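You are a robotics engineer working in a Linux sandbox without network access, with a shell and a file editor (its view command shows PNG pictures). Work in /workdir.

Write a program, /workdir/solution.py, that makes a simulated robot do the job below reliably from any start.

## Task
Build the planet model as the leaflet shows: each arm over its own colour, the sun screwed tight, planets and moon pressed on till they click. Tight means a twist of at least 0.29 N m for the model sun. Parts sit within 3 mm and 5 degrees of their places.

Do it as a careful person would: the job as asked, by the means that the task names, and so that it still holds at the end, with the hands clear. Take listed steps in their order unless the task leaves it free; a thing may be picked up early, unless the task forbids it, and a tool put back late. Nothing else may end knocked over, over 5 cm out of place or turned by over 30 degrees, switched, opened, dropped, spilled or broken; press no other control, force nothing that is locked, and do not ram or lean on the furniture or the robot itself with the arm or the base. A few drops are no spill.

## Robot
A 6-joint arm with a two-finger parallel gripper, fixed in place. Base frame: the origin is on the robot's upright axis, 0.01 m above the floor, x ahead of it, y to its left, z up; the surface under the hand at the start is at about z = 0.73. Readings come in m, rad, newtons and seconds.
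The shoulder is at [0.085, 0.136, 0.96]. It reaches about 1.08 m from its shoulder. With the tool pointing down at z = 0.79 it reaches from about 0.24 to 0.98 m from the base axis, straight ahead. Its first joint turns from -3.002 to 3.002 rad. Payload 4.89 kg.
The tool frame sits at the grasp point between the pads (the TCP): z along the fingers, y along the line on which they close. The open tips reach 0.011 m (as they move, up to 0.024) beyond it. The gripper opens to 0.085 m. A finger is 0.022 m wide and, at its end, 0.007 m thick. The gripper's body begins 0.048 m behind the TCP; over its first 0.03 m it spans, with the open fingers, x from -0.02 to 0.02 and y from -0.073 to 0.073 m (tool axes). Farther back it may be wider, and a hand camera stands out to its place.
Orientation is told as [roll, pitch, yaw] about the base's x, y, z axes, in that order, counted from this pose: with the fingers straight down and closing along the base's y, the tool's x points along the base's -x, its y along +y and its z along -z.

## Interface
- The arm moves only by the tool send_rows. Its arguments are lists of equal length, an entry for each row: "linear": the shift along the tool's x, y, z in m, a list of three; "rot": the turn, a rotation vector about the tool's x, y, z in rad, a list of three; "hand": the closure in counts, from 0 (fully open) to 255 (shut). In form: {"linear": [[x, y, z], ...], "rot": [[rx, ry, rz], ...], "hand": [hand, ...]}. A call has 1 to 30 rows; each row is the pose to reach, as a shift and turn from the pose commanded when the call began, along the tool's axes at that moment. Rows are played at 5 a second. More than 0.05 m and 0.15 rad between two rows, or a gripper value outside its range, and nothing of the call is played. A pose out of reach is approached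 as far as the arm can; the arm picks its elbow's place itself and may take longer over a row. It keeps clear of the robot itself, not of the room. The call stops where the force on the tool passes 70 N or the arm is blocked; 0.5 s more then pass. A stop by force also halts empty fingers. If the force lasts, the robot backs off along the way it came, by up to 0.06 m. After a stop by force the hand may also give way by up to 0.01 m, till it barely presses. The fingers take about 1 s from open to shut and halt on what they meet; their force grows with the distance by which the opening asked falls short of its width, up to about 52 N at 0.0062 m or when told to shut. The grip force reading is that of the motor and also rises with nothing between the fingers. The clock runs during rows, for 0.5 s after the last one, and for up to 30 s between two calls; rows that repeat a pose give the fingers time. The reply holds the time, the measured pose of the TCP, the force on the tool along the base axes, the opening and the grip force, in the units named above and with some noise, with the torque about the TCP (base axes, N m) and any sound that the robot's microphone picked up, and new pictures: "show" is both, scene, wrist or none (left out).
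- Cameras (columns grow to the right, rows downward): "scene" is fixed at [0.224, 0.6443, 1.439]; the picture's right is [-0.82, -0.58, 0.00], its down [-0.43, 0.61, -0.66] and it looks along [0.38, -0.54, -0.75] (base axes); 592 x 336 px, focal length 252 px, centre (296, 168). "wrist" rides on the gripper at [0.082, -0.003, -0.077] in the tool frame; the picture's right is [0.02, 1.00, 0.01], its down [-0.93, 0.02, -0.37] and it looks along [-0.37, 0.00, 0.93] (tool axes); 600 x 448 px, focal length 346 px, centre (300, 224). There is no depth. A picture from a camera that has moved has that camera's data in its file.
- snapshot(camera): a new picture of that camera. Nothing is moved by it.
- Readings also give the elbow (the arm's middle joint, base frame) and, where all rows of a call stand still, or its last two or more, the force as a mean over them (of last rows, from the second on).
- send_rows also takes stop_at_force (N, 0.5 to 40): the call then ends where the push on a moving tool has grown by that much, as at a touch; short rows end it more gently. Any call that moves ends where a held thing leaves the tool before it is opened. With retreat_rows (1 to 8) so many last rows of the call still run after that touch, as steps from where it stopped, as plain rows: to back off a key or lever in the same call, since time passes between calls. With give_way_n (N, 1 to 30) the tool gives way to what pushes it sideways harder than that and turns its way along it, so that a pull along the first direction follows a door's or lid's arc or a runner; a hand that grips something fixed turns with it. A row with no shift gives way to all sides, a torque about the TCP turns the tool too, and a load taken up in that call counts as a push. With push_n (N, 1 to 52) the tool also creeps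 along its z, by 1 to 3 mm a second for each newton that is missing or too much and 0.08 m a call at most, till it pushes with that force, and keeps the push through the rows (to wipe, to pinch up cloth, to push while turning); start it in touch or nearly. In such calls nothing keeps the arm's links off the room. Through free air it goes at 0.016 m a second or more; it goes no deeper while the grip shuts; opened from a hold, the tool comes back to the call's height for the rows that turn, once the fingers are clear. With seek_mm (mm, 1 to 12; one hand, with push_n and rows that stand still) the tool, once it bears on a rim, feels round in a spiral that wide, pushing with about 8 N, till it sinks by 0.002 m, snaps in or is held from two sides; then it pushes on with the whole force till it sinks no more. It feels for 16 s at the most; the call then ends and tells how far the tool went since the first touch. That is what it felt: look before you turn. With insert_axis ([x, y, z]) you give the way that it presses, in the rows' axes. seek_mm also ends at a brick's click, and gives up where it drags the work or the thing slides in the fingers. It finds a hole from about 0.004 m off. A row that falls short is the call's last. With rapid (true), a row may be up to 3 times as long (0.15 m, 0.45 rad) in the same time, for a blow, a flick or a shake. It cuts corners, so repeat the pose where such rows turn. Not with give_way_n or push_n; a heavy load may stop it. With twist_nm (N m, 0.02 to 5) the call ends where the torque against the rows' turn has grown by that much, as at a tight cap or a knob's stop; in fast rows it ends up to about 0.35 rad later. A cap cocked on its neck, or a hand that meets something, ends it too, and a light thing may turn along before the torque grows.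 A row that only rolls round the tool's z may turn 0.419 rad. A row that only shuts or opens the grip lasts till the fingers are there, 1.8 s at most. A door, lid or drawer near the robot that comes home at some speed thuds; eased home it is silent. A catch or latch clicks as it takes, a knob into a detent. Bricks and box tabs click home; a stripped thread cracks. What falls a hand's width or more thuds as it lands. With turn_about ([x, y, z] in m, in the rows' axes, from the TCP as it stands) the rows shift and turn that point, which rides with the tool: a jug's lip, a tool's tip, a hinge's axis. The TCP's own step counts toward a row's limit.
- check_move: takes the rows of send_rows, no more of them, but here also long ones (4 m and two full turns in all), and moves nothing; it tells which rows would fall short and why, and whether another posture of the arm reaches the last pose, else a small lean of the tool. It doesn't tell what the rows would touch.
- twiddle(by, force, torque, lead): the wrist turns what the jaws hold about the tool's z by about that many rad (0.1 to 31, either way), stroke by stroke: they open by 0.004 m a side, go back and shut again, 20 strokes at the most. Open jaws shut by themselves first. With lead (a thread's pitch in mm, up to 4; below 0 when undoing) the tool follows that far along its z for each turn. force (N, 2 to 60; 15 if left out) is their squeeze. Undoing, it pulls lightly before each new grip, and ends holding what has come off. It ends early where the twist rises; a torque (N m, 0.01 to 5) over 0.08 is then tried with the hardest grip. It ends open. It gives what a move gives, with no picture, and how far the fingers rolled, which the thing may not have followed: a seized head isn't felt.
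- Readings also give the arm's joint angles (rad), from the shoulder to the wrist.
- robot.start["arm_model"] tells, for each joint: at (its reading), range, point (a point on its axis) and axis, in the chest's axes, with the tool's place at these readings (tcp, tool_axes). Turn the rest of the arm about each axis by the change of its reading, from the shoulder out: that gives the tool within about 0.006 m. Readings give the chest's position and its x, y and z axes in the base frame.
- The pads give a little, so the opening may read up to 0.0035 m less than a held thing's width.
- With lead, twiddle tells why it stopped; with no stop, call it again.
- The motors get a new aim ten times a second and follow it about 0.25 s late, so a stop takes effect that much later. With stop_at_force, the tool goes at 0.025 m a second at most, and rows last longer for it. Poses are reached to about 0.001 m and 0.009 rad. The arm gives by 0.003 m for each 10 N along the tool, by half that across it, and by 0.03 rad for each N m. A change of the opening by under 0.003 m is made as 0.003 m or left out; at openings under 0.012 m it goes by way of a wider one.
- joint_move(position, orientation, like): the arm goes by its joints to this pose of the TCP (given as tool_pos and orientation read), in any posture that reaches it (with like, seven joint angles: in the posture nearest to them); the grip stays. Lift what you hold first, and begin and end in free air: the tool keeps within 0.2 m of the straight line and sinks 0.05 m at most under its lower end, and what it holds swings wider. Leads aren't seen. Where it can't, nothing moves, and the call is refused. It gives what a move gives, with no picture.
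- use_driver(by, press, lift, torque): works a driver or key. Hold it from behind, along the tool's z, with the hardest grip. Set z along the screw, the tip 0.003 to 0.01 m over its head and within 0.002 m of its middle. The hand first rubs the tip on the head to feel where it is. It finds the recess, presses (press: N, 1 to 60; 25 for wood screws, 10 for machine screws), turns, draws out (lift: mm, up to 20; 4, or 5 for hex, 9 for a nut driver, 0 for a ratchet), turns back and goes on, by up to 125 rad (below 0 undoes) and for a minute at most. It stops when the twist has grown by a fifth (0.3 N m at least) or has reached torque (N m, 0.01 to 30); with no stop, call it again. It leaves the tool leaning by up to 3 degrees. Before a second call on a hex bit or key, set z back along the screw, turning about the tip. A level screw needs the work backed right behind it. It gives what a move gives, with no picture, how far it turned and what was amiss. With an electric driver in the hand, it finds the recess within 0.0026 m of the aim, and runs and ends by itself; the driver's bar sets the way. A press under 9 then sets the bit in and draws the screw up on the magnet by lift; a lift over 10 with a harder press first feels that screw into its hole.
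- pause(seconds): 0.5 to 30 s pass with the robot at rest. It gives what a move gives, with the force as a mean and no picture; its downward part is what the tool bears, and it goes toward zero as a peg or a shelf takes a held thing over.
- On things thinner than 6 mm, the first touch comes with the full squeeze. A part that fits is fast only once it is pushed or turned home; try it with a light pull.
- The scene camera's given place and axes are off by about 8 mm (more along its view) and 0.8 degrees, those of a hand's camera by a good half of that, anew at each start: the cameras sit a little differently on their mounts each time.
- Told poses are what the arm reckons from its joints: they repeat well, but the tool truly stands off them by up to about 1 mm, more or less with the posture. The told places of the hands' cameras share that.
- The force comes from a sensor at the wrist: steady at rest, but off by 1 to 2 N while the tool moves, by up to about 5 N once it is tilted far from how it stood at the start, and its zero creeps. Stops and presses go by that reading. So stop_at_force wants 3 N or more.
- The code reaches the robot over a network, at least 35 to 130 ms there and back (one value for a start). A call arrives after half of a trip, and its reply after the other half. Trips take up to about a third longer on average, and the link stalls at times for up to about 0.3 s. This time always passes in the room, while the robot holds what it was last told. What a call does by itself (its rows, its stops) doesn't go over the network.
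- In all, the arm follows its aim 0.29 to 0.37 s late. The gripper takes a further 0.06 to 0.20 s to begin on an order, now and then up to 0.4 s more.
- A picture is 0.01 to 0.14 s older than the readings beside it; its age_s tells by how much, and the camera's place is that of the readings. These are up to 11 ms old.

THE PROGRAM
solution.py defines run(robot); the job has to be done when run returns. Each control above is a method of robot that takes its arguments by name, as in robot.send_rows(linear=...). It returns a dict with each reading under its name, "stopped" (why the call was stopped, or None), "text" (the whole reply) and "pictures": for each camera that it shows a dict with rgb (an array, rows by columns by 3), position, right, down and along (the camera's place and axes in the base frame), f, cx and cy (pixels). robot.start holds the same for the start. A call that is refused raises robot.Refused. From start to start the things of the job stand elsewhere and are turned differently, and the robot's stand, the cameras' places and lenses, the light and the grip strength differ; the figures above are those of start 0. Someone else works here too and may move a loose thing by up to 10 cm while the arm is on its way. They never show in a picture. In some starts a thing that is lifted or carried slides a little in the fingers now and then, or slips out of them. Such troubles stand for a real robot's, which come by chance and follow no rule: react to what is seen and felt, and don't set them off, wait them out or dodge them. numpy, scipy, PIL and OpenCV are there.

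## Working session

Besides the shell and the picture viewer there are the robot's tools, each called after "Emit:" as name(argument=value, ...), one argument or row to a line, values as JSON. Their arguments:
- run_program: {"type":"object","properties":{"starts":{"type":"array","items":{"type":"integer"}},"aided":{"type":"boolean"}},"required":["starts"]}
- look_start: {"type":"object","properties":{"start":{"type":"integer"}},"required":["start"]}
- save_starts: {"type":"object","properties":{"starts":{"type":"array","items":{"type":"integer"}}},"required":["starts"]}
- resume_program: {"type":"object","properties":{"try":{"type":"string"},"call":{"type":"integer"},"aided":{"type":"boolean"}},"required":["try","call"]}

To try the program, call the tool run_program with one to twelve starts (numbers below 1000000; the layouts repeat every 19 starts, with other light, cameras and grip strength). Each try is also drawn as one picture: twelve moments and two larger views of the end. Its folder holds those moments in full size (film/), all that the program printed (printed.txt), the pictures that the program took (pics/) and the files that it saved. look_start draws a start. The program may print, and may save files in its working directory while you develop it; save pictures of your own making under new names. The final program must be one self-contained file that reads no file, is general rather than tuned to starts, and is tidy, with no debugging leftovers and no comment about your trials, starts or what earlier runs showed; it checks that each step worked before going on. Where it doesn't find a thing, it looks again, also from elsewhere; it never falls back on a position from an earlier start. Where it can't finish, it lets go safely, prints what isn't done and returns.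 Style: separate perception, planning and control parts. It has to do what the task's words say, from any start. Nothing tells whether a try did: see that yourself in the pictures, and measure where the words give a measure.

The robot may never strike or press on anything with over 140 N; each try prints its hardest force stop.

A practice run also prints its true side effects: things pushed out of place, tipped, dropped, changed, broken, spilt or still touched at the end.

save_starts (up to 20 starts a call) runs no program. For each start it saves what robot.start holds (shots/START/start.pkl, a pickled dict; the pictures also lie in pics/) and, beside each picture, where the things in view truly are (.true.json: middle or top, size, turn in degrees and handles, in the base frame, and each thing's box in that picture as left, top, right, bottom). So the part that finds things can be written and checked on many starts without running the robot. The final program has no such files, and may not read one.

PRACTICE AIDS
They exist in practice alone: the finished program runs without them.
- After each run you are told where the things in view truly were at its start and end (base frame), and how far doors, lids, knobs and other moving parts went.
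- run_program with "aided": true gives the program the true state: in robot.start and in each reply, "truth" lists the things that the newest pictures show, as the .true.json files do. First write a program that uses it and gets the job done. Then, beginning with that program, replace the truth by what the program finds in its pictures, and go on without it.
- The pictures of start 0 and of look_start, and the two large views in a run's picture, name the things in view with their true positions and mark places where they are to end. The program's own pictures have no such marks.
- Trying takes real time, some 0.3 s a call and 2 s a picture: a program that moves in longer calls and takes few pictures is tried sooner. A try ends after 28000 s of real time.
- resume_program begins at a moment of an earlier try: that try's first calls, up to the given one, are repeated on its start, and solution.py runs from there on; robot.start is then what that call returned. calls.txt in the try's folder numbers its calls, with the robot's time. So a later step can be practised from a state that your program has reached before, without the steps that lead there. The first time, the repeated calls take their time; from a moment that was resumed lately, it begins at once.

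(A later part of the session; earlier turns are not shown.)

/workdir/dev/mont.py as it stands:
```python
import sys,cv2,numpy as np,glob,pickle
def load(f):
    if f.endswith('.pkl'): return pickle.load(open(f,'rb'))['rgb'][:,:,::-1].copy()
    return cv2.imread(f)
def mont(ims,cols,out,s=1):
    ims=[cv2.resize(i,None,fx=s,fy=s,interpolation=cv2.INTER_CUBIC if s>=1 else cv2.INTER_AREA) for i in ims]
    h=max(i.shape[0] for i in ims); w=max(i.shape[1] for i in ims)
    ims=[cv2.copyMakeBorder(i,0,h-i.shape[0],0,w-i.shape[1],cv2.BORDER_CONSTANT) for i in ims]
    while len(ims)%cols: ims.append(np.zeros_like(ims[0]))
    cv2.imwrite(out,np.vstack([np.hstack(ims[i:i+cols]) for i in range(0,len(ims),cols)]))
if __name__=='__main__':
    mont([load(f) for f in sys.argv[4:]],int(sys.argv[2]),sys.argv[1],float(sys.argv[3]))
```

```bash
cd /workdir && cat src/p7_job.py; cat dev/build.py dev/wrap.py dev/lib.py
```

```text
# ======================================================================================================================
# The job
# ======================================================================================================================

ATTEMPTS = 6
TIGHT = 0.42
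THREAD_PITCH = 1.0 * MM
WRIST_SWING = 2.9
ARM_GIVE = 0.3 * MM
FEELING_OFFSETS = np.vstack([np.zeros(3), circle(np.zeros(3), 0.9 * MM, 6)[:, :3], circle(np.zeros(3), 1.8 * MM, 10)[:, :3]])


class Builder:
    """Takes the leaflet's steps in order, checks each one and takes it up again after a setback."""

    def __init__(self, robot):
        self.scene = Scene()
        self.planner = Planner(self.scene, Kinematics(robot.start))
        self.hand = Hand(robot, self.planner)
        self.scout = Scout(self.hand, robot.start)

    def build(self):
        self.scout.survey()
        for part in PARTS:
            self.make_room()
            if not self.persist(self.install, part) and part not in PLANETS:
                return

    def persist(self, step, part):
        """Takes a step until it works. Returns whether it did."""
        for _ in range(ATTEMPTS):
            try:
                self.free_hand()
                step(part)
                return True
            except Setback as setback:
                print(f"{part.name}: {setback}")
        return False

    def make_room(self):
        for part in PARTS:
            if part in self.scene.loose and self.planner.in_the_way(part):
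                self.persist(self.clear_away, part)

    def clear_away(self, part):
        self.scout.inspect(part)
        self.rehouse(part)

    def install(self, part):
        self.fetch(part)
        if part is SUN:
            self.screw_on()
        elif part in PLANETS:
            self.press_on(part)
        else:
            self.slide_on(part)
        self.scene.built.append(part)
        if not self.scout.sees_mounted(part):
            self.scene.built.remove(part)
            raise Setback("it doesn't show in its place")

    def fetch(self, part):
        """Picks the part up in a way that fits the model, first standing it upright or moving it if need be."""
        for _ in range(6):
            pose = self.scout.inspect(part)
            if isinstance(part, Sleeve) or pose.tilt < 0.1:
                grasp = self.planner.grasp(part, self.planner.mounting(part), self.hand.spin, straight=part is SUN)
                if grasp:
                    return self.pick(part, grasp)
            self.rehouse(part)
        raise Setback("it can't be stood where the hand can take it")

    def rehouse(self, part):
        """Moves the part to a free place or, if the fingers can't get at it, a part that lies next to it."""
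        loose = self.scene.loose
        gaps = {other: gap_between(body_at(part, loose[part]), body_at(other, pose)) for other, pose in loose.items()}
        for other in sorted((other for other in gaps if gaps[other] < 0.025), key=gaps.get):
            plan = self.planner.rehousing(other, self.hand.spin)
            if plan:
                self.pick(other, plan[0])
                return self.set_down(plan[1])
        raise Setback("the hand can't get at it")

    def pick(self, part, grasp):
        hand, loose = self.hand, self.scene.loose
        hand.grasp = grasp
        self.go(backed_off(loose[part] @ grasp.held.inverse(), HOVER), grasp.opening)
        pose = confirm(part, loose[part], self.scout.view())
        if pose is None:
            raise Setback("it has been moved")
        loose[part], tool = pose, pose @ grasp.held.inverse()
        hand.move(tool, 0.005, stop_at_force=5)
        if norm(hand.tool.p - tool.p) > 2.5 * MM:
            hand.rise()
            raise Setback("the fingers met something on the way down")
        hand.set_fingers(0)
        if not hand.spans(part):
            hand.let_go()
            hand.rise()
            raise Setback("the fingers didn't close on it")
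        held = hand.tool.inverse() @ loose.pop(part)
        hand.part, hand.grasp = part, grasp._replace(held=held.shifted([0, -held(UP * part.face)[1], 0]))
        hand.rise()

    def go(self, tool, opening=None):
        if opening:
            self.hand.set_fingers(opening)
        if not self.hand.travel(tool):
            raise Setback("there is no clear way")

    def hover(self, target, height):
        """Carries the part to this height over the target and sees how it sits. Returns the goal and the view."""
        hand = self.hand
        for _, goal in islice(self.planner.placings(hand.part, hand.grasp, target, hand.spin), 5):
            if hand.travel(goal.shifted(UP * height) @ hand.grasp.held.inverse()):
                view = self.scout.view()
                hand.grasp = hand.grasp._replace(held=measure_held(hand.part, hand.grasp.held, hand.tool, view))
                return goal, view
        raise Setback("there is no clear way to its place")

    def lower(self, goal, height, force, step, **options):
        """Brings the part straight down to the goal from this height. Returns how far above the goal it ends."""
        hand = self.hand
        tool = goal @ hand.grasp.held.inverse()
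        hand.move(tool.shifted(UP * height), 0.012)
        hand.move(tool.shifted(-UP * 2 * MM), step, stop_at_force=force, **options)
        return hand.load.p[2] - goal.p[2]

    def set_down(self, target):
        hand, part = self.hand, self.hand.part
        goal, _ = self.hover(target, HOVER)
        self.lower(goal, 0.006, 3, 0.0015)
        self.scene.loose[part] = hand.load
        hand.let_go()
        hand.rise()

    def free_hand(self):
        """After a setback, sets down what is still in the hand and checks that the stand is where it was."""
        hand = self.hand
        if hand.part:
            self.set_down(self.planner.parking(hand.part, turn(UP * hand.load.yaw), hand.tool.p))
            self.scout.refind_stand()

    def slide_on(self, part):
        """Threads an arm or the sleeve on to the post."""
        hand, scene = self.hand, self.scene
        target, stand = self.planner.mounting(part), scene.stand
        post = stand(UP * POST_TOP)[2] - target.goals[0][1].p[2]
        goal, view = self.hover(target, post + 0.022)
        if not self.scout.follow_stand(view):
            raise Setback("the stand has been moved")
        short = self.lower(scene.stand @ stand.inverse() @ goal, post + 0.004, 20, 0.005, give_way_n=2)
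        if short > 3 * MM:
            hand.rise(post + 0.022 - short)
            raise Setback("it doesn't go down the post")
        hand.let_go()
        hand.rise(post + 0.022)

    def feel_for_hole(self, goal, peg):
        """Lowers a ball's hole over a peg of this length, feeling round where it comes down on its rim."""
        for offset in FEELING_OFFSETS:
            if self.lower(goal.shifted(offset), peg + 2.5 * MM, 4, 0.001) < peg - 2 * MM:
                return
        self.hand.rise()
        raise Setback("its hole doesn't find the pin")

    def press_on(self, planet):
        hand, scene = self.hand, self.scene
        arm, pin = ARMS[PLANETS[planet][0]], PLANETS[planet][1]
        goal, view = self.hover(self.planner.mounting(planet), HOVER)
        self.scout.follow_stand(view)
        top = measure_pin(arm, pin, scene.seat(arm), view)
        if top is None:
            raise Setback("its pin isn't where it was")
        goal = Pose(top + UP * planet.foot * goal.scale, goal.R, goal.scale)
        self.feel_for_hole(goal, PIN_TOP - RISER_TOP)
        for force in (6, 9, 12, 16, 22, 30, 40):
            if "snap" in hand.reply["text"]:
                break
            depth = hand.load.p[2] - goal.p[2] + 1.5 * MM + ARM_GIVE * force
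            hand.move(hand.tool.shifted(-UP * depth), 0.001, stop_at_force=force)
        else:
            hand.rise()
            raise Setback("it doesn't click")
        hand.let_go()
        hand.rise()

    def screw_on(self):
        hand, scene = self.hand, self.scene
        goal, view = self.hover(self.planner.mounting(SUN), HOVER)
        if not self.scout.follow_stand(view):
            raise Setback("the stand has been moved")
        hand.twist(-WRIST_SWING - hand.roll, 0.41)
        seat = scene.seat(SUN)
        self.feel_for_hole(Pose(seat.p, hand.load.R, seat.scale), scene.stand(UP * (POST_TOP + SUN.foot))[2] - seat.p[2])
        for _ in range(12):
            stroke = WRIST_SWING - hand.roll
            if hand.twist(stroke, 0.2, THREAD_PITCH * stroke / (2 * np.pi), twist_nm=0.08):
                break
            self.regrip(-WRIST_SWING)
        self.regrip(-1.5)
        tight = self.tighten()
        hand.let_go()
        hand.rise()
        if not tight:
            print("The sun is on, but it may not be tight.")

    def regrip(self, roll):
        self.hand.let_go()
        self.hand.twist(roll - self.hand.roll, 0.41)
        self.hand.set_fingers(0)

    def tighten(self):
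        """Twists in small steps, bearing down so that the stand doesn't turn along. Returns whether it got tight."""
        hand, push = self.hand, 25
        hand.send([HERE] * 8, push_n=push)
        rest, twist = hand.reply["ft_torque"][2], 0.0
        for _ in range(30):
            hand.twist(0.05, 0.03, push_n=push)
            before, twist = twist, hand.reply["ft_torque"][2] - rest
            if twist >= TIGHT:
                return True
            if 0.15 < twist < before + 0.015:
                push = min(push + 8, 50)
        return False

    def withdraw(self):
        """Leaves the hand empty and well clear of the model."""
        hand = self.hand
        try:
            self.free_hand()
        except Setback:
            hand.move(hand.tool.shifted(UP * (self.scene.board.p[2] - hand.tool.p[2])), 0.005, stop_at_force=4)
            hand.let_go()
        hand.travel(Pose(0.55 * heading(bearing(hand.tool.p)) + UP * (BOARD_LEVEL + 0.33), tool_axes(hand.spin)))


def run(robot):
    builder = Builder(robot)
    try:
        builder.build()
    except (Setback, robot.Refused) as trouble:
        print(f"Stopped: {trouble}")
    builder.withdraw()
    missing = [part.name for part in PARTS if part not in builder.scene.built]
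    print(f"Not fitted: {', '.join(missing)}." if missing else "The model is built.")
"""build.py [final] | [stop=NAME] [resume=RUN:CALL]"""
import sys,glob,pickle,base64
s=''.join(open(f).read().rstrip('\n')+'\n\n\n' for f in sorted(glob.glob('/workdir/src/p*.py'))).rstrip('\n')+'\n'
o=dict(a.split('=') for a in sys.argv[1:] if '=' in a); st=None
if 'resume' in o:
    run,call=o['resume'].split(':'); f=open(f'/workdir/runs/{run}/states.pkl','rb')
    while True:
        x=pickle.load(f)
        if str(x[0])==call or x[1]==call: st=base64.b64encode(pickle.dumps(x)).decode(); print('resume',run,x[0],x[1]); break
if 'final' not in sys.argv: s+=f'STOP={o.get("stop")!r}\nSTATE={st!r}\n'+open('/workdir/dev/wrap.py').read()
open('/workdir/solution.py','w').write(s); compile(s,'s','exec'); print(s.count('\n'),'lines')


# ---- dev recorder ----
import pickle as _pk, time as _time, traceback as _tb, builtins as _bi, base64 as _b64
np.set_printoptions(precision=4, suppress=True, linewidth=250)
_D = dict(call=0, t=0.0, truth={}, log=None, ev=[], b=None, depth=0)
def _log(*a):
    if _D['log'] is None: _D['log'] = open('log.txt', 'w')
    _bi.print('%4d %6.1f' % (_D['call'], _D['t']), *a, file=_D['log'], flush=True)
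def print(*a):
    _log('PRINT', *a); _bi.print(_D['call'], str(a[0])[:60])
def _fmt(x):
    if isinstance(x, Pose): return '<%.1f %.1f %.1f y%.1f t%.1f>' % (*x.p * 1000, np.degrees(x.yaw), np.degrees(x.tilt))
    if isinstance(x, (Sleeve, Ball)): return x.name
    if isinstance(x, View): return 'v%d' % getattr(x, 'call', 0)
    if isinstance(x, Target): return 'T%d' % len(x.goals)
    if isinstance(x, (float, np.floating)): return '%.4g' % x
    if isinstance(x, np.ndarray): return str(x) if x.size < 5 else '[%d]' % len(x)
    if isinstance(x, dict): return '{' + ', '.join(_fmt(k) + ':' + _fmt(v) for k, v in x.items()) + '}'
    if isinstance(x, (list, tuple)): return '(' + ' '.join(map(_fmt, x)) + ')'
    if isinstance(x, (Builder, Scout, Hand, Planner)): return ''
    return str(x)
def _raw(x):
    if isinstance(x, Pose): return ('Pose', x.p, x.R, x.scale)
    if isinstance(x, (Sleeve, Ball)): return ('Part', x.name)
    if isinstance(x, View): return ('View', getattr(x, 'call', 0), getattr(x, 'hid', ()), _raw(x.camera), x.white, _raw(x.told), x.f)
    if isinstance(x, dict): return ('dict', [(_raw(k), _raw(v)) for k, v in x.items()])
    if isinstance(x, (list, tuple)): return ('list', [_raw(v) for v in x])
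    if isinstance(x, (Builder, Scout, Hand, Planner)): return None
    return x
def _cook(x, view=None):
    if not isinstance(x, tuple): return x
    if x[0] == 'Pose': return Pose(*x[1:])
    if x[0] == 'Part': return [p for p in PARTS if p.name == x[1]][0]
    if x[0] == 'View': return view(*x[1:])
    if x[0] == 'dict': return {_cook(k, view): _cook(v, view) for k, v in x[1]}
    return [_cook(v, view) for v in x[1]]
def _true(part):
    s = _D['b'].scene.stand.scale if _D['b'].scene.stand else 1
    for (n, size), (c, t) in _D['truth'].items():
        n = n.split()[-1]
        if part == n or (part != 'stand' and (n == part.name.lower() or (n == 'arm' and isinstance(part, Arm) and abs((part.pins[0, 0] + .0192) * s - size) < .005))):
            return 'TRUE@%d %s y%s t%s z%s' % (c, t['centre'], t['yaw'], t['tilt'], t['foot_top_z'])
    return ''
def _spy(owner, name, keep=False, pre=False, extra=None):
    f = owner[name] if isinstance(owner, dict) else getattr(owner, name)
    def g(*a, **k):
        if pre: _log('>', name, _fmt(a))
        t0 = _time.process_time(); r = f(*a, **k); dt = _time.process_time() - t0
        if not pre: _log(name, _fmt(a), '->', _fmt(r), '%.1fs' % dt if dt > 1 else '', extra(a, r) if extra else '')
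        if keep:
            with open('events.pkl', 'ab') as o: _pk.dump((name, _D['call'], _raw(a), _raw(r), dict(_D['truth'])), o)
        return r
    owner.__setitem__(name, g) if isinstance(owner, dict) else setattr(owner, name, g)
_part_truth = lambda a, r: _true([x for x in a if isinstance(x, (Sleeve, Ball))][0])
def _setup():
    G = globals()
    for n in ('confirm', 'measure_held', 'measure_pin', 'shows_mounted', 'orient_ball'): _spy(G, n, True, extra=_part_truth)
    for n in ('track_stand', 'calibrate'): _spy(G, n, True, extra=lambda a, r: _true('stand'))
    for n in ('locate', 'refine_board', 'find_leaflet', 'read_sectors', 'sight_stand'): _spy(G, n, True)
    _spy(Scout, 'inspect', extra=_part_truth); _spy(Scout, 'refresh', True); _spy(Scout, 'identify', True, extra=lambda a, r: '%.2f' % measure(a[1], a[0].scene.loose[a[1]], a[2], a[0].scene.board)[1] if a[1] in a[0].scene.loose else 'gone')
    for n in ('install', 'rehouse', 'pick', 'set_down', 'clear_away', 'tighten'): _spy(Builder, n, pre=True)
    _spy(Builder, 'lower', extra=lambda a, r: 'end' + _fmt(a[0].hand.load)); _spy(Planner, 'grasp'); _spy(Planner, 'route')
    vi = View.__init__
    def v(self, picture, mount=HERE, hidden=()):
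        vi(self, picture, mount, hidden); self.call = _D['call']; self.hid = hidden
    View.__init__ = v
    persist = Builder.persist
    def p(self, step, part):
        s = self.scout
        with open('states.pkl', 'ab') as o: _pk.dump((_D['call'], part.name, _raw(dict(scene=self.scene.__dict__, mount=s.mount, camera=s.camera, white=s.white, kin=self.planner.kinematics.__dict__))), o)
        if part.name == STOP: raise Setback('dev stop')
        return persist(self, step, part)
    Builder.persist = p
class _Robot:
    def __init__(s, r): s.r = r; s.start = r.start; s.Refused = r.Refused
    def send_rows(s, **k):
        r = s.r.send_rows(**k); _D['call'] += 1; _D['t'] = r['time']
        if k.get('show'):
            for t in r.get('truth') or []:
                if 'size' in t: _D['truth'][(t['name'], t['size'][0])] = (_D['call'], t)
        opts = {a: b for a, b in k.items() if a not in ('linear', 'rot', 'hand')}
        more = [l[:150] for l in r['text'].split('\n') if not l.startswith(('time', 'tool_pos', 'orient', 'wrist_f', 'ft_t', 'grip_w', 'finger_f', 'joint', 'elbow', 'chest', 'mean f', 'truth'))]
        _log('    .', len(k['hand']), k['hand'][0], opts or '', r['tool_pos'], r['orientation'], 'F', r['wrist_force'], 'T', r['ft_torque'][2], 'w', r['grip_width'], (r['stopped'] or '')[:70], more or '')
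        return r
_run = run
def run(robot):
    _setup()
    init = Builder.__init__
    def i(self, r):
        _D['b'] = self
        if not STATE: return init(self, r)
        _D['call'], _, st = _pk.loads(_b64.b64decode(STATE)); st = _cook(st)
        self.scene = Scene(); self.scene.__dict__.update(st['scene']); kin = Kinematics.__new__(Kinematics); kin.__dict__.update(st['kin'])
        r.start = dict(r.start); r.start['pictures'] = {c: robot.snapshot(camera=c)['pictures'][c] for c in ('scene', 'wrist')}; _D['call'] += 2
        Kinematics.__init__ = lambda k, s: k.__dict__.update(st['kin'])
        init(self, r); self.scene.__dict__.update(st['scene']); self.scout.mount, self.scout.white = st['mount'], st['white']
        Scout.survey = lambda s: None
    Builder.__init__ = i
    try: _run(_Robot(robot))
    except Exception:
        _log(_tb.format_exc()); _bi.print(_tb.format_exc()[-120:])
import pickle,glob,json,time,sys,os
for f in sorted(glob.glob('/workdir/src/p*.py')): exec(compile(open(f).read(),f,'exec'))
np.set_printoptions(precision=4,suppress=True,linewidth=200)
from mont import mont
def loadv(f,mount=Pose([0,0,0])):
    c=pickle.load(open(f,'rb'))
    v=View(c,mount,Pose(c['p'],c['R'])(box_corners(hand_boxes(c['w'])[:6]))); v.c=c; v.file=f
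    return v
def truth(run):
    T={}
    for f in sorted(glob.glob(run+'/v*.pkl'))[::-1]:
        for t in pickle.load(open(f,'rb'))['truth'] or []:
            if 'size' in t: T[(t['name'],t['size'][0])]=t
    return list(T.values())
def tget(T,n): return ([t for t in T if n in t['name']]+[None])[0]
def calib(run):
    V=[loadv(f) for f in sorted(glob.glob(run+'/*_cal.pkl'))]
    t=tget(V[0].c['truth'],'stand')
    g=Pose([*t['centre'][:2],.745]); S=[]
    for v in V:
        s=sight_stand(v,g); S.append(s); g=s or g
    ok=[i for i,s in enumerate(S) if s]
    st,mount,ag=calibrate([V[i] for i in ok],[S[i] for i in ok])
    return [V[i] for i in ok],st,mount,ag
def u8(im): return (np.nan_to_num(im)[...,::-1].clip(0,1)*255).astype('u1')
def data():
    for run,d in pickle.load(open('/workdir/tmp/data.pkl','rb')).items():
        yield run,Pose(**d['st']),Pose(**d['m']),Pose(**d['b']),d['T']
def facing(v,c,half,n):
    d=unit(c-v.camera.p); r=unit(np.cross(d,UP)); dn=np.cross(d,r)
    g=np.linspace(-half,half,n); X,Y=np.meshgrid(g,g)
    uv=v.project(c+X[...,None]*r+Y[...,None]*dn).astype('f4')
    return cv2.remap(v.c['rgb'][:,:,::-1].copy(),uv,None,cv2.INTER_CUBIC)
def label(im,s,y=12): cv2.putText(im,s,(2,y),0,.4,(255,0,255),1); return im
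def true_poses(T,scale):
    out={}
    for t in T:
        n=t['name'].split()[-1]; c=np.array(t['centre'])
        if n=='arm':
            k=min(ARMS,key=lambda a:abs((a.pins[0,0]+.0192)*scale-t['size'][0])); y=np.radians(t['yaw'])
            p=c-heading(y)*((k.pins[0,0]+.0192)/2-.0144)*scale+(heading(y+np.pi/2)*.012*scale if len(k.pins)>1 else 0)-UP*.0141*scale
            P=Pose(p,turn(UP*y),scale)
        else:
            k=[k for k in PARTS if k.name.lower()==n]
            if not k: continue
            k=k[0]
            P=Pose(c-UP*.00875*scale if n=='sleeve' else c+UP*(-.0007 if n=='sun' else .001)*np.cos(np.radians(t['tilt'])),turn(UP*np.radians(t['yaw'])),scale)
        P.t=t; out[k]=P
    return out
import warnings; warnings.simplefilter('ignore')
def views(run,pat,m,b):
    V=[loadv(f,m) for f in sorted(glob.glob(run+'/'+pat))]; w=np.ones(3,'f4')*.7
    for v in V:
        x=board_white(v,b); v.white=w=w if x is None else x
    return V
def draw(im,v,k,P,col=(255,0,255),z=1):
    for u in v.project(P(k.outline(P.local(v.camera.p))[:,:3])):
        if np.abs(u).max()<2000: cv2.circle(im,tuple(np.round((u+.5)*z-.5).astype(int).tolist()),0 if z==1 else 1,col,-1)
    return im
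def part(n): return [p for p in PARTS if p.name==n][0]
_VC={}
def pic(run,call,hid=(),cam=None,white=None,told=None,f=None):
    key=(run,call)
    if key not in _VC:
        if len(_VC)>150: _VC.clear()
        rgb=cv2.imread(glob.glob(f'{run}/pics/{call:03d}_wrist.*g')[0])[:,:,::-1].copy(); T=Pose(*told[1:])
        c=dict(rgb=rgb,f=f,cx=rgb.shape[1]/2,cy=rgb.shape[0]/2,position=T.p,right=T.R[:,0],down=T.R[:,1],along=T.R[:,2])
        v=View(c,T.inverse()@Pose(*cam[1:]),hid); v.c=c; v.call=call; _VC[key]=v
    v=_VC[key]; v.camera=Pose(*cam[1:]); v.white=white
    return v
def cook(x,run):
    if not isinstance(x,tuple): return x
    if x[0]=='Pose': return Pose(*x[1:])
    if x[0]=='Part': return part(x[1])
    if x[0]=='View': return pic(run,*x[1:])
    if x[0]=='dict': return {cook(k,run):cook(v,run) for k,v in x[1]}
    return [cook(v,run) for v in x[1]]
def events(run,*names,call=None,who=None):
    f=open(run+'/events.pkl','rb')
    while True:
        try: n,c,a,r,T=pickle.load(f)
        except EOFError: return
        if n in names and call in (None,c) and (who is None or any(isinstance(x,tuple) and x[0]=='Part' and x[1] in who for x in a[1])): yield n,c,cook(a,run),cook(r,run),T
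def R(p): return sorted(glob.glob('/workdir/runs/'+p),key=lambda r:(r.split('_start')[0],int(r.split('start')[1])))
def tru(T,k,s=1):
    for (n,size),(c,t) in T.items():
        n=n.split()[-1]
        if n==k.name.lower() or (n=='arm' and isinstance(k,Arm) and abs((k.pins[0,0]+.0192)*s-size)<.005): return t
def crop(v,p,half=50,z=3,marks=()):
    im=cv2.resize(v.c['rgb'][:,:,::-1],None,fx=z,fy=z,interpolation=cv2.INTER_CUBIC)
    for (k,P),col in zip(marks,[(255,0,255),(0,255,0),(0,0,255)]*9):
        if P is not None: draw(im,v,k,P,col,z)
    u=np.clip(v.project(p),0,v.image.shape[1::-1]).astype(int); h=half*z
    return cv2.copyMakeBorder(im,h,h,h,h,0)[u[1]*z:u[1]*z+2*h,u[0]*z:u[0]*z+2*h].copy()
```

```bash
cd /workdir && python dev/build.py && ls runs/020_start15/ && ls runs/020_start15/pics | tr '\n' ' ' && grep -n "show" runs/020_start15/log.txt | awk '{print $2}' | tr '\n' ' '; head -20 runs/020_start15/calls.txt; df -h /workdir | tail -1
```

```text
1708 lines
calls.txt
events.pkl
film
film.png
log.txt
pics
printed.txt
solution.py
states.pkl
000_scene.json 000_scene.png 000_wrist.json 000_wrist.png 003_wrist.json 003_wrist.png 006_wrist.json 006_wrist.png 010_wrist.json 010_wrist.png 013_wrist.json 013_wrist.png 016_wrist.json 016_wrist.png 018_wrist.json 018_wrist.png 021_wrist.json 021_wrist.png 024_wrist.json 024_wrist.png 026_wrist.json 026_wrist.png 029_wrist.json 029_wrist.png 032_wrist.json 032_wrist.png 034_wrist.json 034_wrist.png 037_wrist.json 037_wrist.png 039_wrist.json 039_wrist.png 042_wrist.json 042_wrist.png 044_wrist.json 044_wrist.png 047_wrist.json 047_wrist.png 050_wrist.json 050_wrist.png 053_wrist.json 053_wrist.png 057_wrist.json 057_wrist.png 063_wrist.json 063_wrist.png 072_wrist.json 072_wrist.png 077_wrist.json 077_wrist.png 080_wrist.json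 080_wrist.png 083_wrist.json 083_wrist.png 089_wrist.json 089_wrist.png 096_wrist.json 096_wrist.png 103_wrist.json 103_wrist.png 105_wrist.json 105_wrist.png 110_wrist.json 110_wrist.png 115_wrist.json 115_wrist.png 122_wrist.json 122_wrist.png 130_wrist.json 130_wrist.png 135_wrist.json 135_wrist.png 137_wrist.json 137_wrist.png 139_wrist.json 139_wrist.png 142_wrist.json 142_wrist.png 144_wrist.json 144_wrist.png 146_wrist.json 146_wrist.png 148_wrist.json 148_wrist.png 151_wrist.json 151_wrist.png 153_wrist.json 153_wrist.png 155_wrist.json 155_wrist.png 157_wrist.json 157_wrist.png 159_wrist.json 159_wrist.png 162_wrist.json 162_wrist.png 164_wrist.json 164_wrist.png 166_wrist.json 166_wrist.png 169_wrist.json 169_wrist.png 171_wrist.json 171_wrist.png 173_wrist.json 173_wrist.png 175_wrist.json 175_wrist.png 177_wrist.json 177_wrist.png 180_wrist.json 180_wrist.png 182_wrist.json 182_wrist.png 184_wrist.json 184_wrist.png 186_wrist.json 186_wrist.png 190_wrist.json 190_wrist.png 192_wrist.json 192_wrist.png 194_wrist.json 194_wrist.png 196_wrist.json 196_wrist.png 198_wrist.json 198_wrist.png 200_wrist.json 200_wrist.png 203_wrist.json 203_wrist.png 205_wrist.json 205_wrist.png 207_wrist.json 207_wrist.png 209_wrist.json 209_wrist.png 212_wrist.json 212_wrist.png 214_wrist.json 214_wrist.png 216_wrist.json 216_wrist.png 218_wrist.json 218_wrist.png 220_wrist.json 220_wrist.png 222_wrist.json 222_wrist.png 225_wrist.json 225_wrist.png 227_wrist.json 227_wrist.png 229_wrist.json 229_wrist.png 231_wrist.json 231_wrist.png 233_wrist.json 233_wrist.png 235_wrist.json 235_wrist.png 239_wrist.json 239_wrist.png 241_wrist.json 241_wrist.png 243_wrist.json 243_wrist.png 245_wrist.json 245_wrist.png 247_wrist.json 247_wrist.png 249_wrist.json 249_wrist.png 251_wrist.json 251_wrist.png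 254_wrist.json 254_wrist.png 256_wrist.json 256_wrist.png 258_wrist.json 258_wrist.png 260_wrist.json 260_wrist.png 262_wrist.json 262_wrist.png 264_wrist.json 264_wrist.png 267_wrist.json 267_wrist.png 269_wrist.json 269_wrist.png 272_wrist.json 272_wrist.png 274_wrist.json 274_wrist.png 276_wrist.json 276_wrist.png 278_wrist.json 278_wrist.png 281_wrist.json 281_wrist.png 283_wrist.json 283_wrist.png 285_wrist.json 285_wrist.png 287_wrist.json 287_wrist.png 289_wrist.json 289_wrist.png 291_wrist.json 291_wrist.png 294_wrist.json 294_wrist.png 296_wrist.json 296_wrist.png 298_wrist.json 298_wrist.png 300_wrist.json 300_wrist.png 302_wrist.json 302_wrist.png 304_wrist.json 304_wrist.png 306_wrist.json 306_wrist.png 308_wrist.json 308_wrist.png 310_wrist.json 310_wrist.png 313_wrist.json 313_wrist.png 315_wrist.json 315_wrist.png 317_wrist.json 317_wrist.png 3 5 8 10 12 14 16 18 20 22 24 26 28 30 32 34 36 38 40 43 48 55 55 59 61 64 69 75 81 83 87 92 98 105 105 109 109 111 111 111 113 115 117 119 121 123 125 127 129 131 133 135 137 139 141 143 145 147 149 151 153 155 158 160 162 164 166 168 170 172 174 176 178 180 182 184 186 188 190 192 194 196 198 200 203 205 207 209 211 213 215 217 219 221 223 225 227 229 231 234 236 238 240 242 244 246 248 250 252 254 256 258 260 262 264 266 268 270 272 274 276 1 2.0 s send_rows
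2 5.0 s send_rows
3 6.1 s send_rows
4 8.1 s send_rows
5 9.2 s send_rows
6 13.2 s send_rows
7 14.1 s send_rows
8 15.2 s send_rows
9 18.7 s send_rows
10 19.8 s send_rows
11 25.2 s send_rows
12 26.4 s send_rows
13 30.2 s send_rows
14 31.3 s send_rows
15 34.7 s send_rows
16 36.0 s send_rows
17 39.1 s send_rows
18 40.3 s send_rows
19 43.0 s send_rows
20 44.1 s send_rows
/dev/vda        252G  2.7G   79G   4% /
```

Emit:
run_program(
  starts=[0,2,9],
  aided=true,
)

```text
start 0: the program ran to its end; ended at 260 s after 116 calls; force stops 0; side effects: none; picture: runs/021_start0/film.png
truly, at the start (base frame, m): planet stand middle [0.684, 0.265, 0.814], turned -140.0 degrees; planet arm middle [0.754, 0.571, 0.753], turned 88.0 degrees; planet arm middle [0.868, 0.542, 0.753], turned -83.0 degrees; planet arm middle [0.797, 0.581, 0.753], turned 97.0 degrees; planet arm middle [0.676, 0.568, 0.753], turned 105.0 degrees; planet arm middle [0.617, 0.588, 0.753], turned 74.0 degrees; planet arm middle [0.639, 0.046, 0.753], turned -174.0 degrees; planet arm middle [0.562, 0.674, 0.753], turned 1.0 degrees; planet arm middle [0.515, 0.206, 0.744], turned 113.0 degrees; brass sleeve middle [0.542, 0.273, 0.748], turned -33.0 degrees; planet neptune middle [0.838, -0.039, 0.76], turned -90.0 degrees; planet uranus middle [0.829, -0.132, 0.753], turned 93.0 degrees; planet saturn middle [0.675, -0.074, 0.755], turned 154.0 degrees; planet jupiter middle [0.558, 0.083, 0.758], turned -77.0 degrees; planet mars middle [0.665, -0.136, 0.748], turned -13.0 degrees; planet earth middle [0.9, 0.095, 0.742], turned -103.0 degrees
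truly, at the end (base frame, m): planet stand middle [0.684, 0.265, 0.814], turned -140.0 degrees; planet arm middle [0.771, 0.257, 0.833], turned -5.0 degrees; planet arm middle [0.645, 0.13, 0.753], turned 175.0 degrees; planet arm middle [0.797, 0.581, 0.753], turned 97.0 degrees; planet arm middle [0.676, 0.568, 0.753], turned 105.0 degrees; planet arm middle [0.617, 0.588, 0.753], turned 74.0 degrees; planet arm middle [0.639, 0.046, 0.753], turned -174.0 degrees; planet arm middle [0.562, 0.674, 0.753], turned 1.0 degrees; planet arm middle [0.515, 0.206, 0.744], turned 113.0 degrees; brass sleeve middle [0.542, 0.273, 0.748], turned -33.0 degrees; planet neptune middle [0.838, -0.039, 0.76], turned -90.0 degrees; planet uranus middle [0.829, -0.132, 0.753], turned 93.0 degrees; planet saturn middle [0.675, -0.074, 0.755], turned 154.0 degrees; planet jupiter middle [0.558, 0.083, 0.758], turned -77.0 degrees; planet mars middle [0.665, -0.136, 0.748], turned -13.0 degrees; planet earth middle [0.9, 0.095, 0.742], turned -103.0 degrees
71 teal arm: it doesn't go down the post
87 teal arm: it has been moved
94 teal arm: it has been moved
101 teal arm: it has been moved
108 teal arm: it has been moved
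115 teal arm: it has been moved
116 Not fitted: teal arm, brown arm, orange arm, red arm, green

start 2: the program ran to its end; ended at 414 s after 179 calls; force stops 0; side effects: none; picture: runs/021_start2/film.png
truly, at the start (base frame, m): planet stand middle [0.664, 0.255, 0.818], turned -83.0 degrees; planet arm middle [0.811, 0.525, 0.76], turned 87.0 degrees; planet arm middle [0.704, 0.539, 0.76], turned 84.0 degrees; planet arm middle [0.74, 0.535, 0.76], turned 90.0 degrees; planet arm middle [0.639, 0.527, 0.76], turned 85.0 degrees; planet arm middle [0.565, 0.593, 0.76], turned -96.0 degrees; planet arm middle [0.69, 0.092, 0.76], turned -109.0 degrees; planet arm middle [0.493, 0.564, 0.759], turned -4.0 degrees; planet arm middle [0.467, 0.026, 0.752], turned -124.0 degrees; brass sleeve middle [0.668, 0.365, 0.755], turned -109.0 degrees; planet neptune middle [0.743, -0.088, 0.759], turned 178.0 degrees; planet uranus middle [0.583, -0.049, 0.76], turned -41.0 degrees; planet saturn middle [0.634, -0.22, 0.754], turned 111.0 degrees; planet jupiter middle [0.476, 0.181, 0.757], turned 155.0 degrees; planet mars middle [0.538, -0.213, 0.748], turned -33.0 degrees; planet earth middle [0.839, -0.203, 0.749], turned -78.0 degrees
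truly, at the end (base frame, m): planet stand middle [0.664, 0.255, 0.818], turned -83.0 degrees; planet arm middle [0.715, 0.321, 0.78], turned 52.0 degrees; planet arm middle [0.723, 0.21, 0.832], turned -38.0 degrees; planet arm middle [0.667, 0.529, 0.76], turned 102.0 degrees; planet arm middle [0.638, 0.526, 0.76], turned 86.0 degrees; planet arm middle [0.565, 0.593, 0.76], turned -96.0 degrees; planet arm middle [0.69, 0.092, 0.76], turned -109.0 degrees; planet arm middle [0.493, 0.564, 0.759], turned -4.0 degrees; planet arm middle [0.467, 0.026, 0.752], turned -124.0 degrees; brass sleeve middle [0.684, 0.39, 0.755], turned -109.0 degrees; planet neptune middle [0.743, -0.088, 0.759], turned 178.0 degrees; planet uranus middle [0.583, -0.049, 0.76], turned -41.0 degrees; planet saturn middle [0.634, -0.22, 0.754], turned 111.0 degrees; planet jupiter middle [0.476, 0.181, 0.757], turned 155.0 degrees; planet mars middle [0.538, -0.213, 0.748], turned -33.0 degrees; planet earth middle [0.839, -0.203, 0.749], turned -78.0 degrees
104 brown arm: it slipped out of the fingers
145 brown arm: the hand can't get at it
151 brown arm: the hand can't get at it
160 brown arm: the hand can't get at it
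168 brown arm: the hand can't get at it
178 brown arm: it has been moved
179 Not fitted: brown arm, orange arm, red arm, green arm, yello

start 9: the program ran to its end; ended at 4538 s after 2133 calls; force stops 0; side effects: none; picture: runs/021_start9/film.png
truly, at the start (base frame, m): planet stand middle [0.669, 0.156, 0.815], turned -118.0 degrees; planet arm middle [0.863, 0.484, 0.756], turned 102.0 degrees; planet arm middle [0.773, 0.497, 0.756], turned 79.0 degrees; planet arm middle [0.824, 0.501, 0.756], turned 94.0 degrees; planet arm middle [0.71, 0.495, 0.756], turned 100.0 degrees; planet arm middle [0.588, 0.592, 0.756], turned -141.0 degrees; planet arm middle [0.661, -0.035, 0.756], turned -66.0 degrees; planet arm middle [0.63, 0.482, 0.756], turned -3.0 degrees; planet arm middle [0.601, -0.062, 0.756], turned 126.0 degrees; brass sleeve middle [0.688, 0.343, 0.75], turned -71.0 degrees; planet neptune middle [0.814, -0.115, 0.753], turned -66.0 degrees; planet uranus middle [0.653, -0.222, 0.755], turned -28.0 degrees; planet saturn middle [0.834, -0.232, 0.749], turned -167.0 degrees; planet jupiter middle [0.738, 0.008, 0.76], turned -148.0 degrees; planet mars middle [0.773, -0.088, 0.751], turned -50.0 degrees; planet venus middle [0.716, -0.246, 0.744], turned 39.0 degrees
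truly, at the end (base frame, m): planet stand middle [0.669, 0.157, 0.815], turned -120.0 degrees; planet arm middle [0.752, 0.179, 0.78], turned 15.0 degrees; planet arm middle [0.688, 0.083, 0.792], turned -75.0 degrees; planet arm middle [0.612, 0.19, 0.803], turned 150.0 degrees; planet arm middle [0.716, 0.129, 0.815], turned -31.0 degrees; planet arm middle [0.691, 0.195, 0.826], turned 59.0 degrees; planet arm middle [0.641, 0.133, 0.837], turned -121.0 degrees; planet arm middle [0.663, 0.183, 0.849], turned 104.0 degrees; planet arm middle [0.65, 0.152, 0.86], turned -166.0 degrees; brass sleeve middle [0.669, 0.157, 0.866], turned -120.0 degrees; planet neptune middle [0.844, 0.203, 0.8], turned -43.0 degrees; planet uranus middle [0.71, 0.0, 0.812], turned -28.0 degrees; planet saturn middle [0.547, 0.229, 0.826], turned -166.0 degrees; planet jupiter middle [0.771, 0.097, 0.841], turned -148.0 degrees; planet mars middle [0.719, 0.241, 0.843], turned -50.0 degrees; planet earth middle [0.627, 0.088, 0.856], turned 13.0 degrees
341 The sun is on, but it may not be tight.
668 Mercury: it isn't where it seemed to be
784 Mercury: it isn't where it seemed to be
900 Mercury: it isn't where it seemed to be
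1016 Mercury: it isn't where it seemed to be
1132 Mercury: it isn't where it seemed to be
1248 Mercury: it isn't where it seemed to be
1344 Venus: it isn't where it seemed to be
1464 Venus: it isn't where it seemed to be
1584 Venus: it isn't where it seemed to be
1704 Venus: it isn't where it seemed to be
1824 Venus: it isn't where it seemed to be
1944 Venus: it isn't where it seemed to be
1995 Earth: its hole doesn't find the pin
2052 Earth: its hole doesn't find the pin
2133 Not fitted: Mercury, Venus.
```

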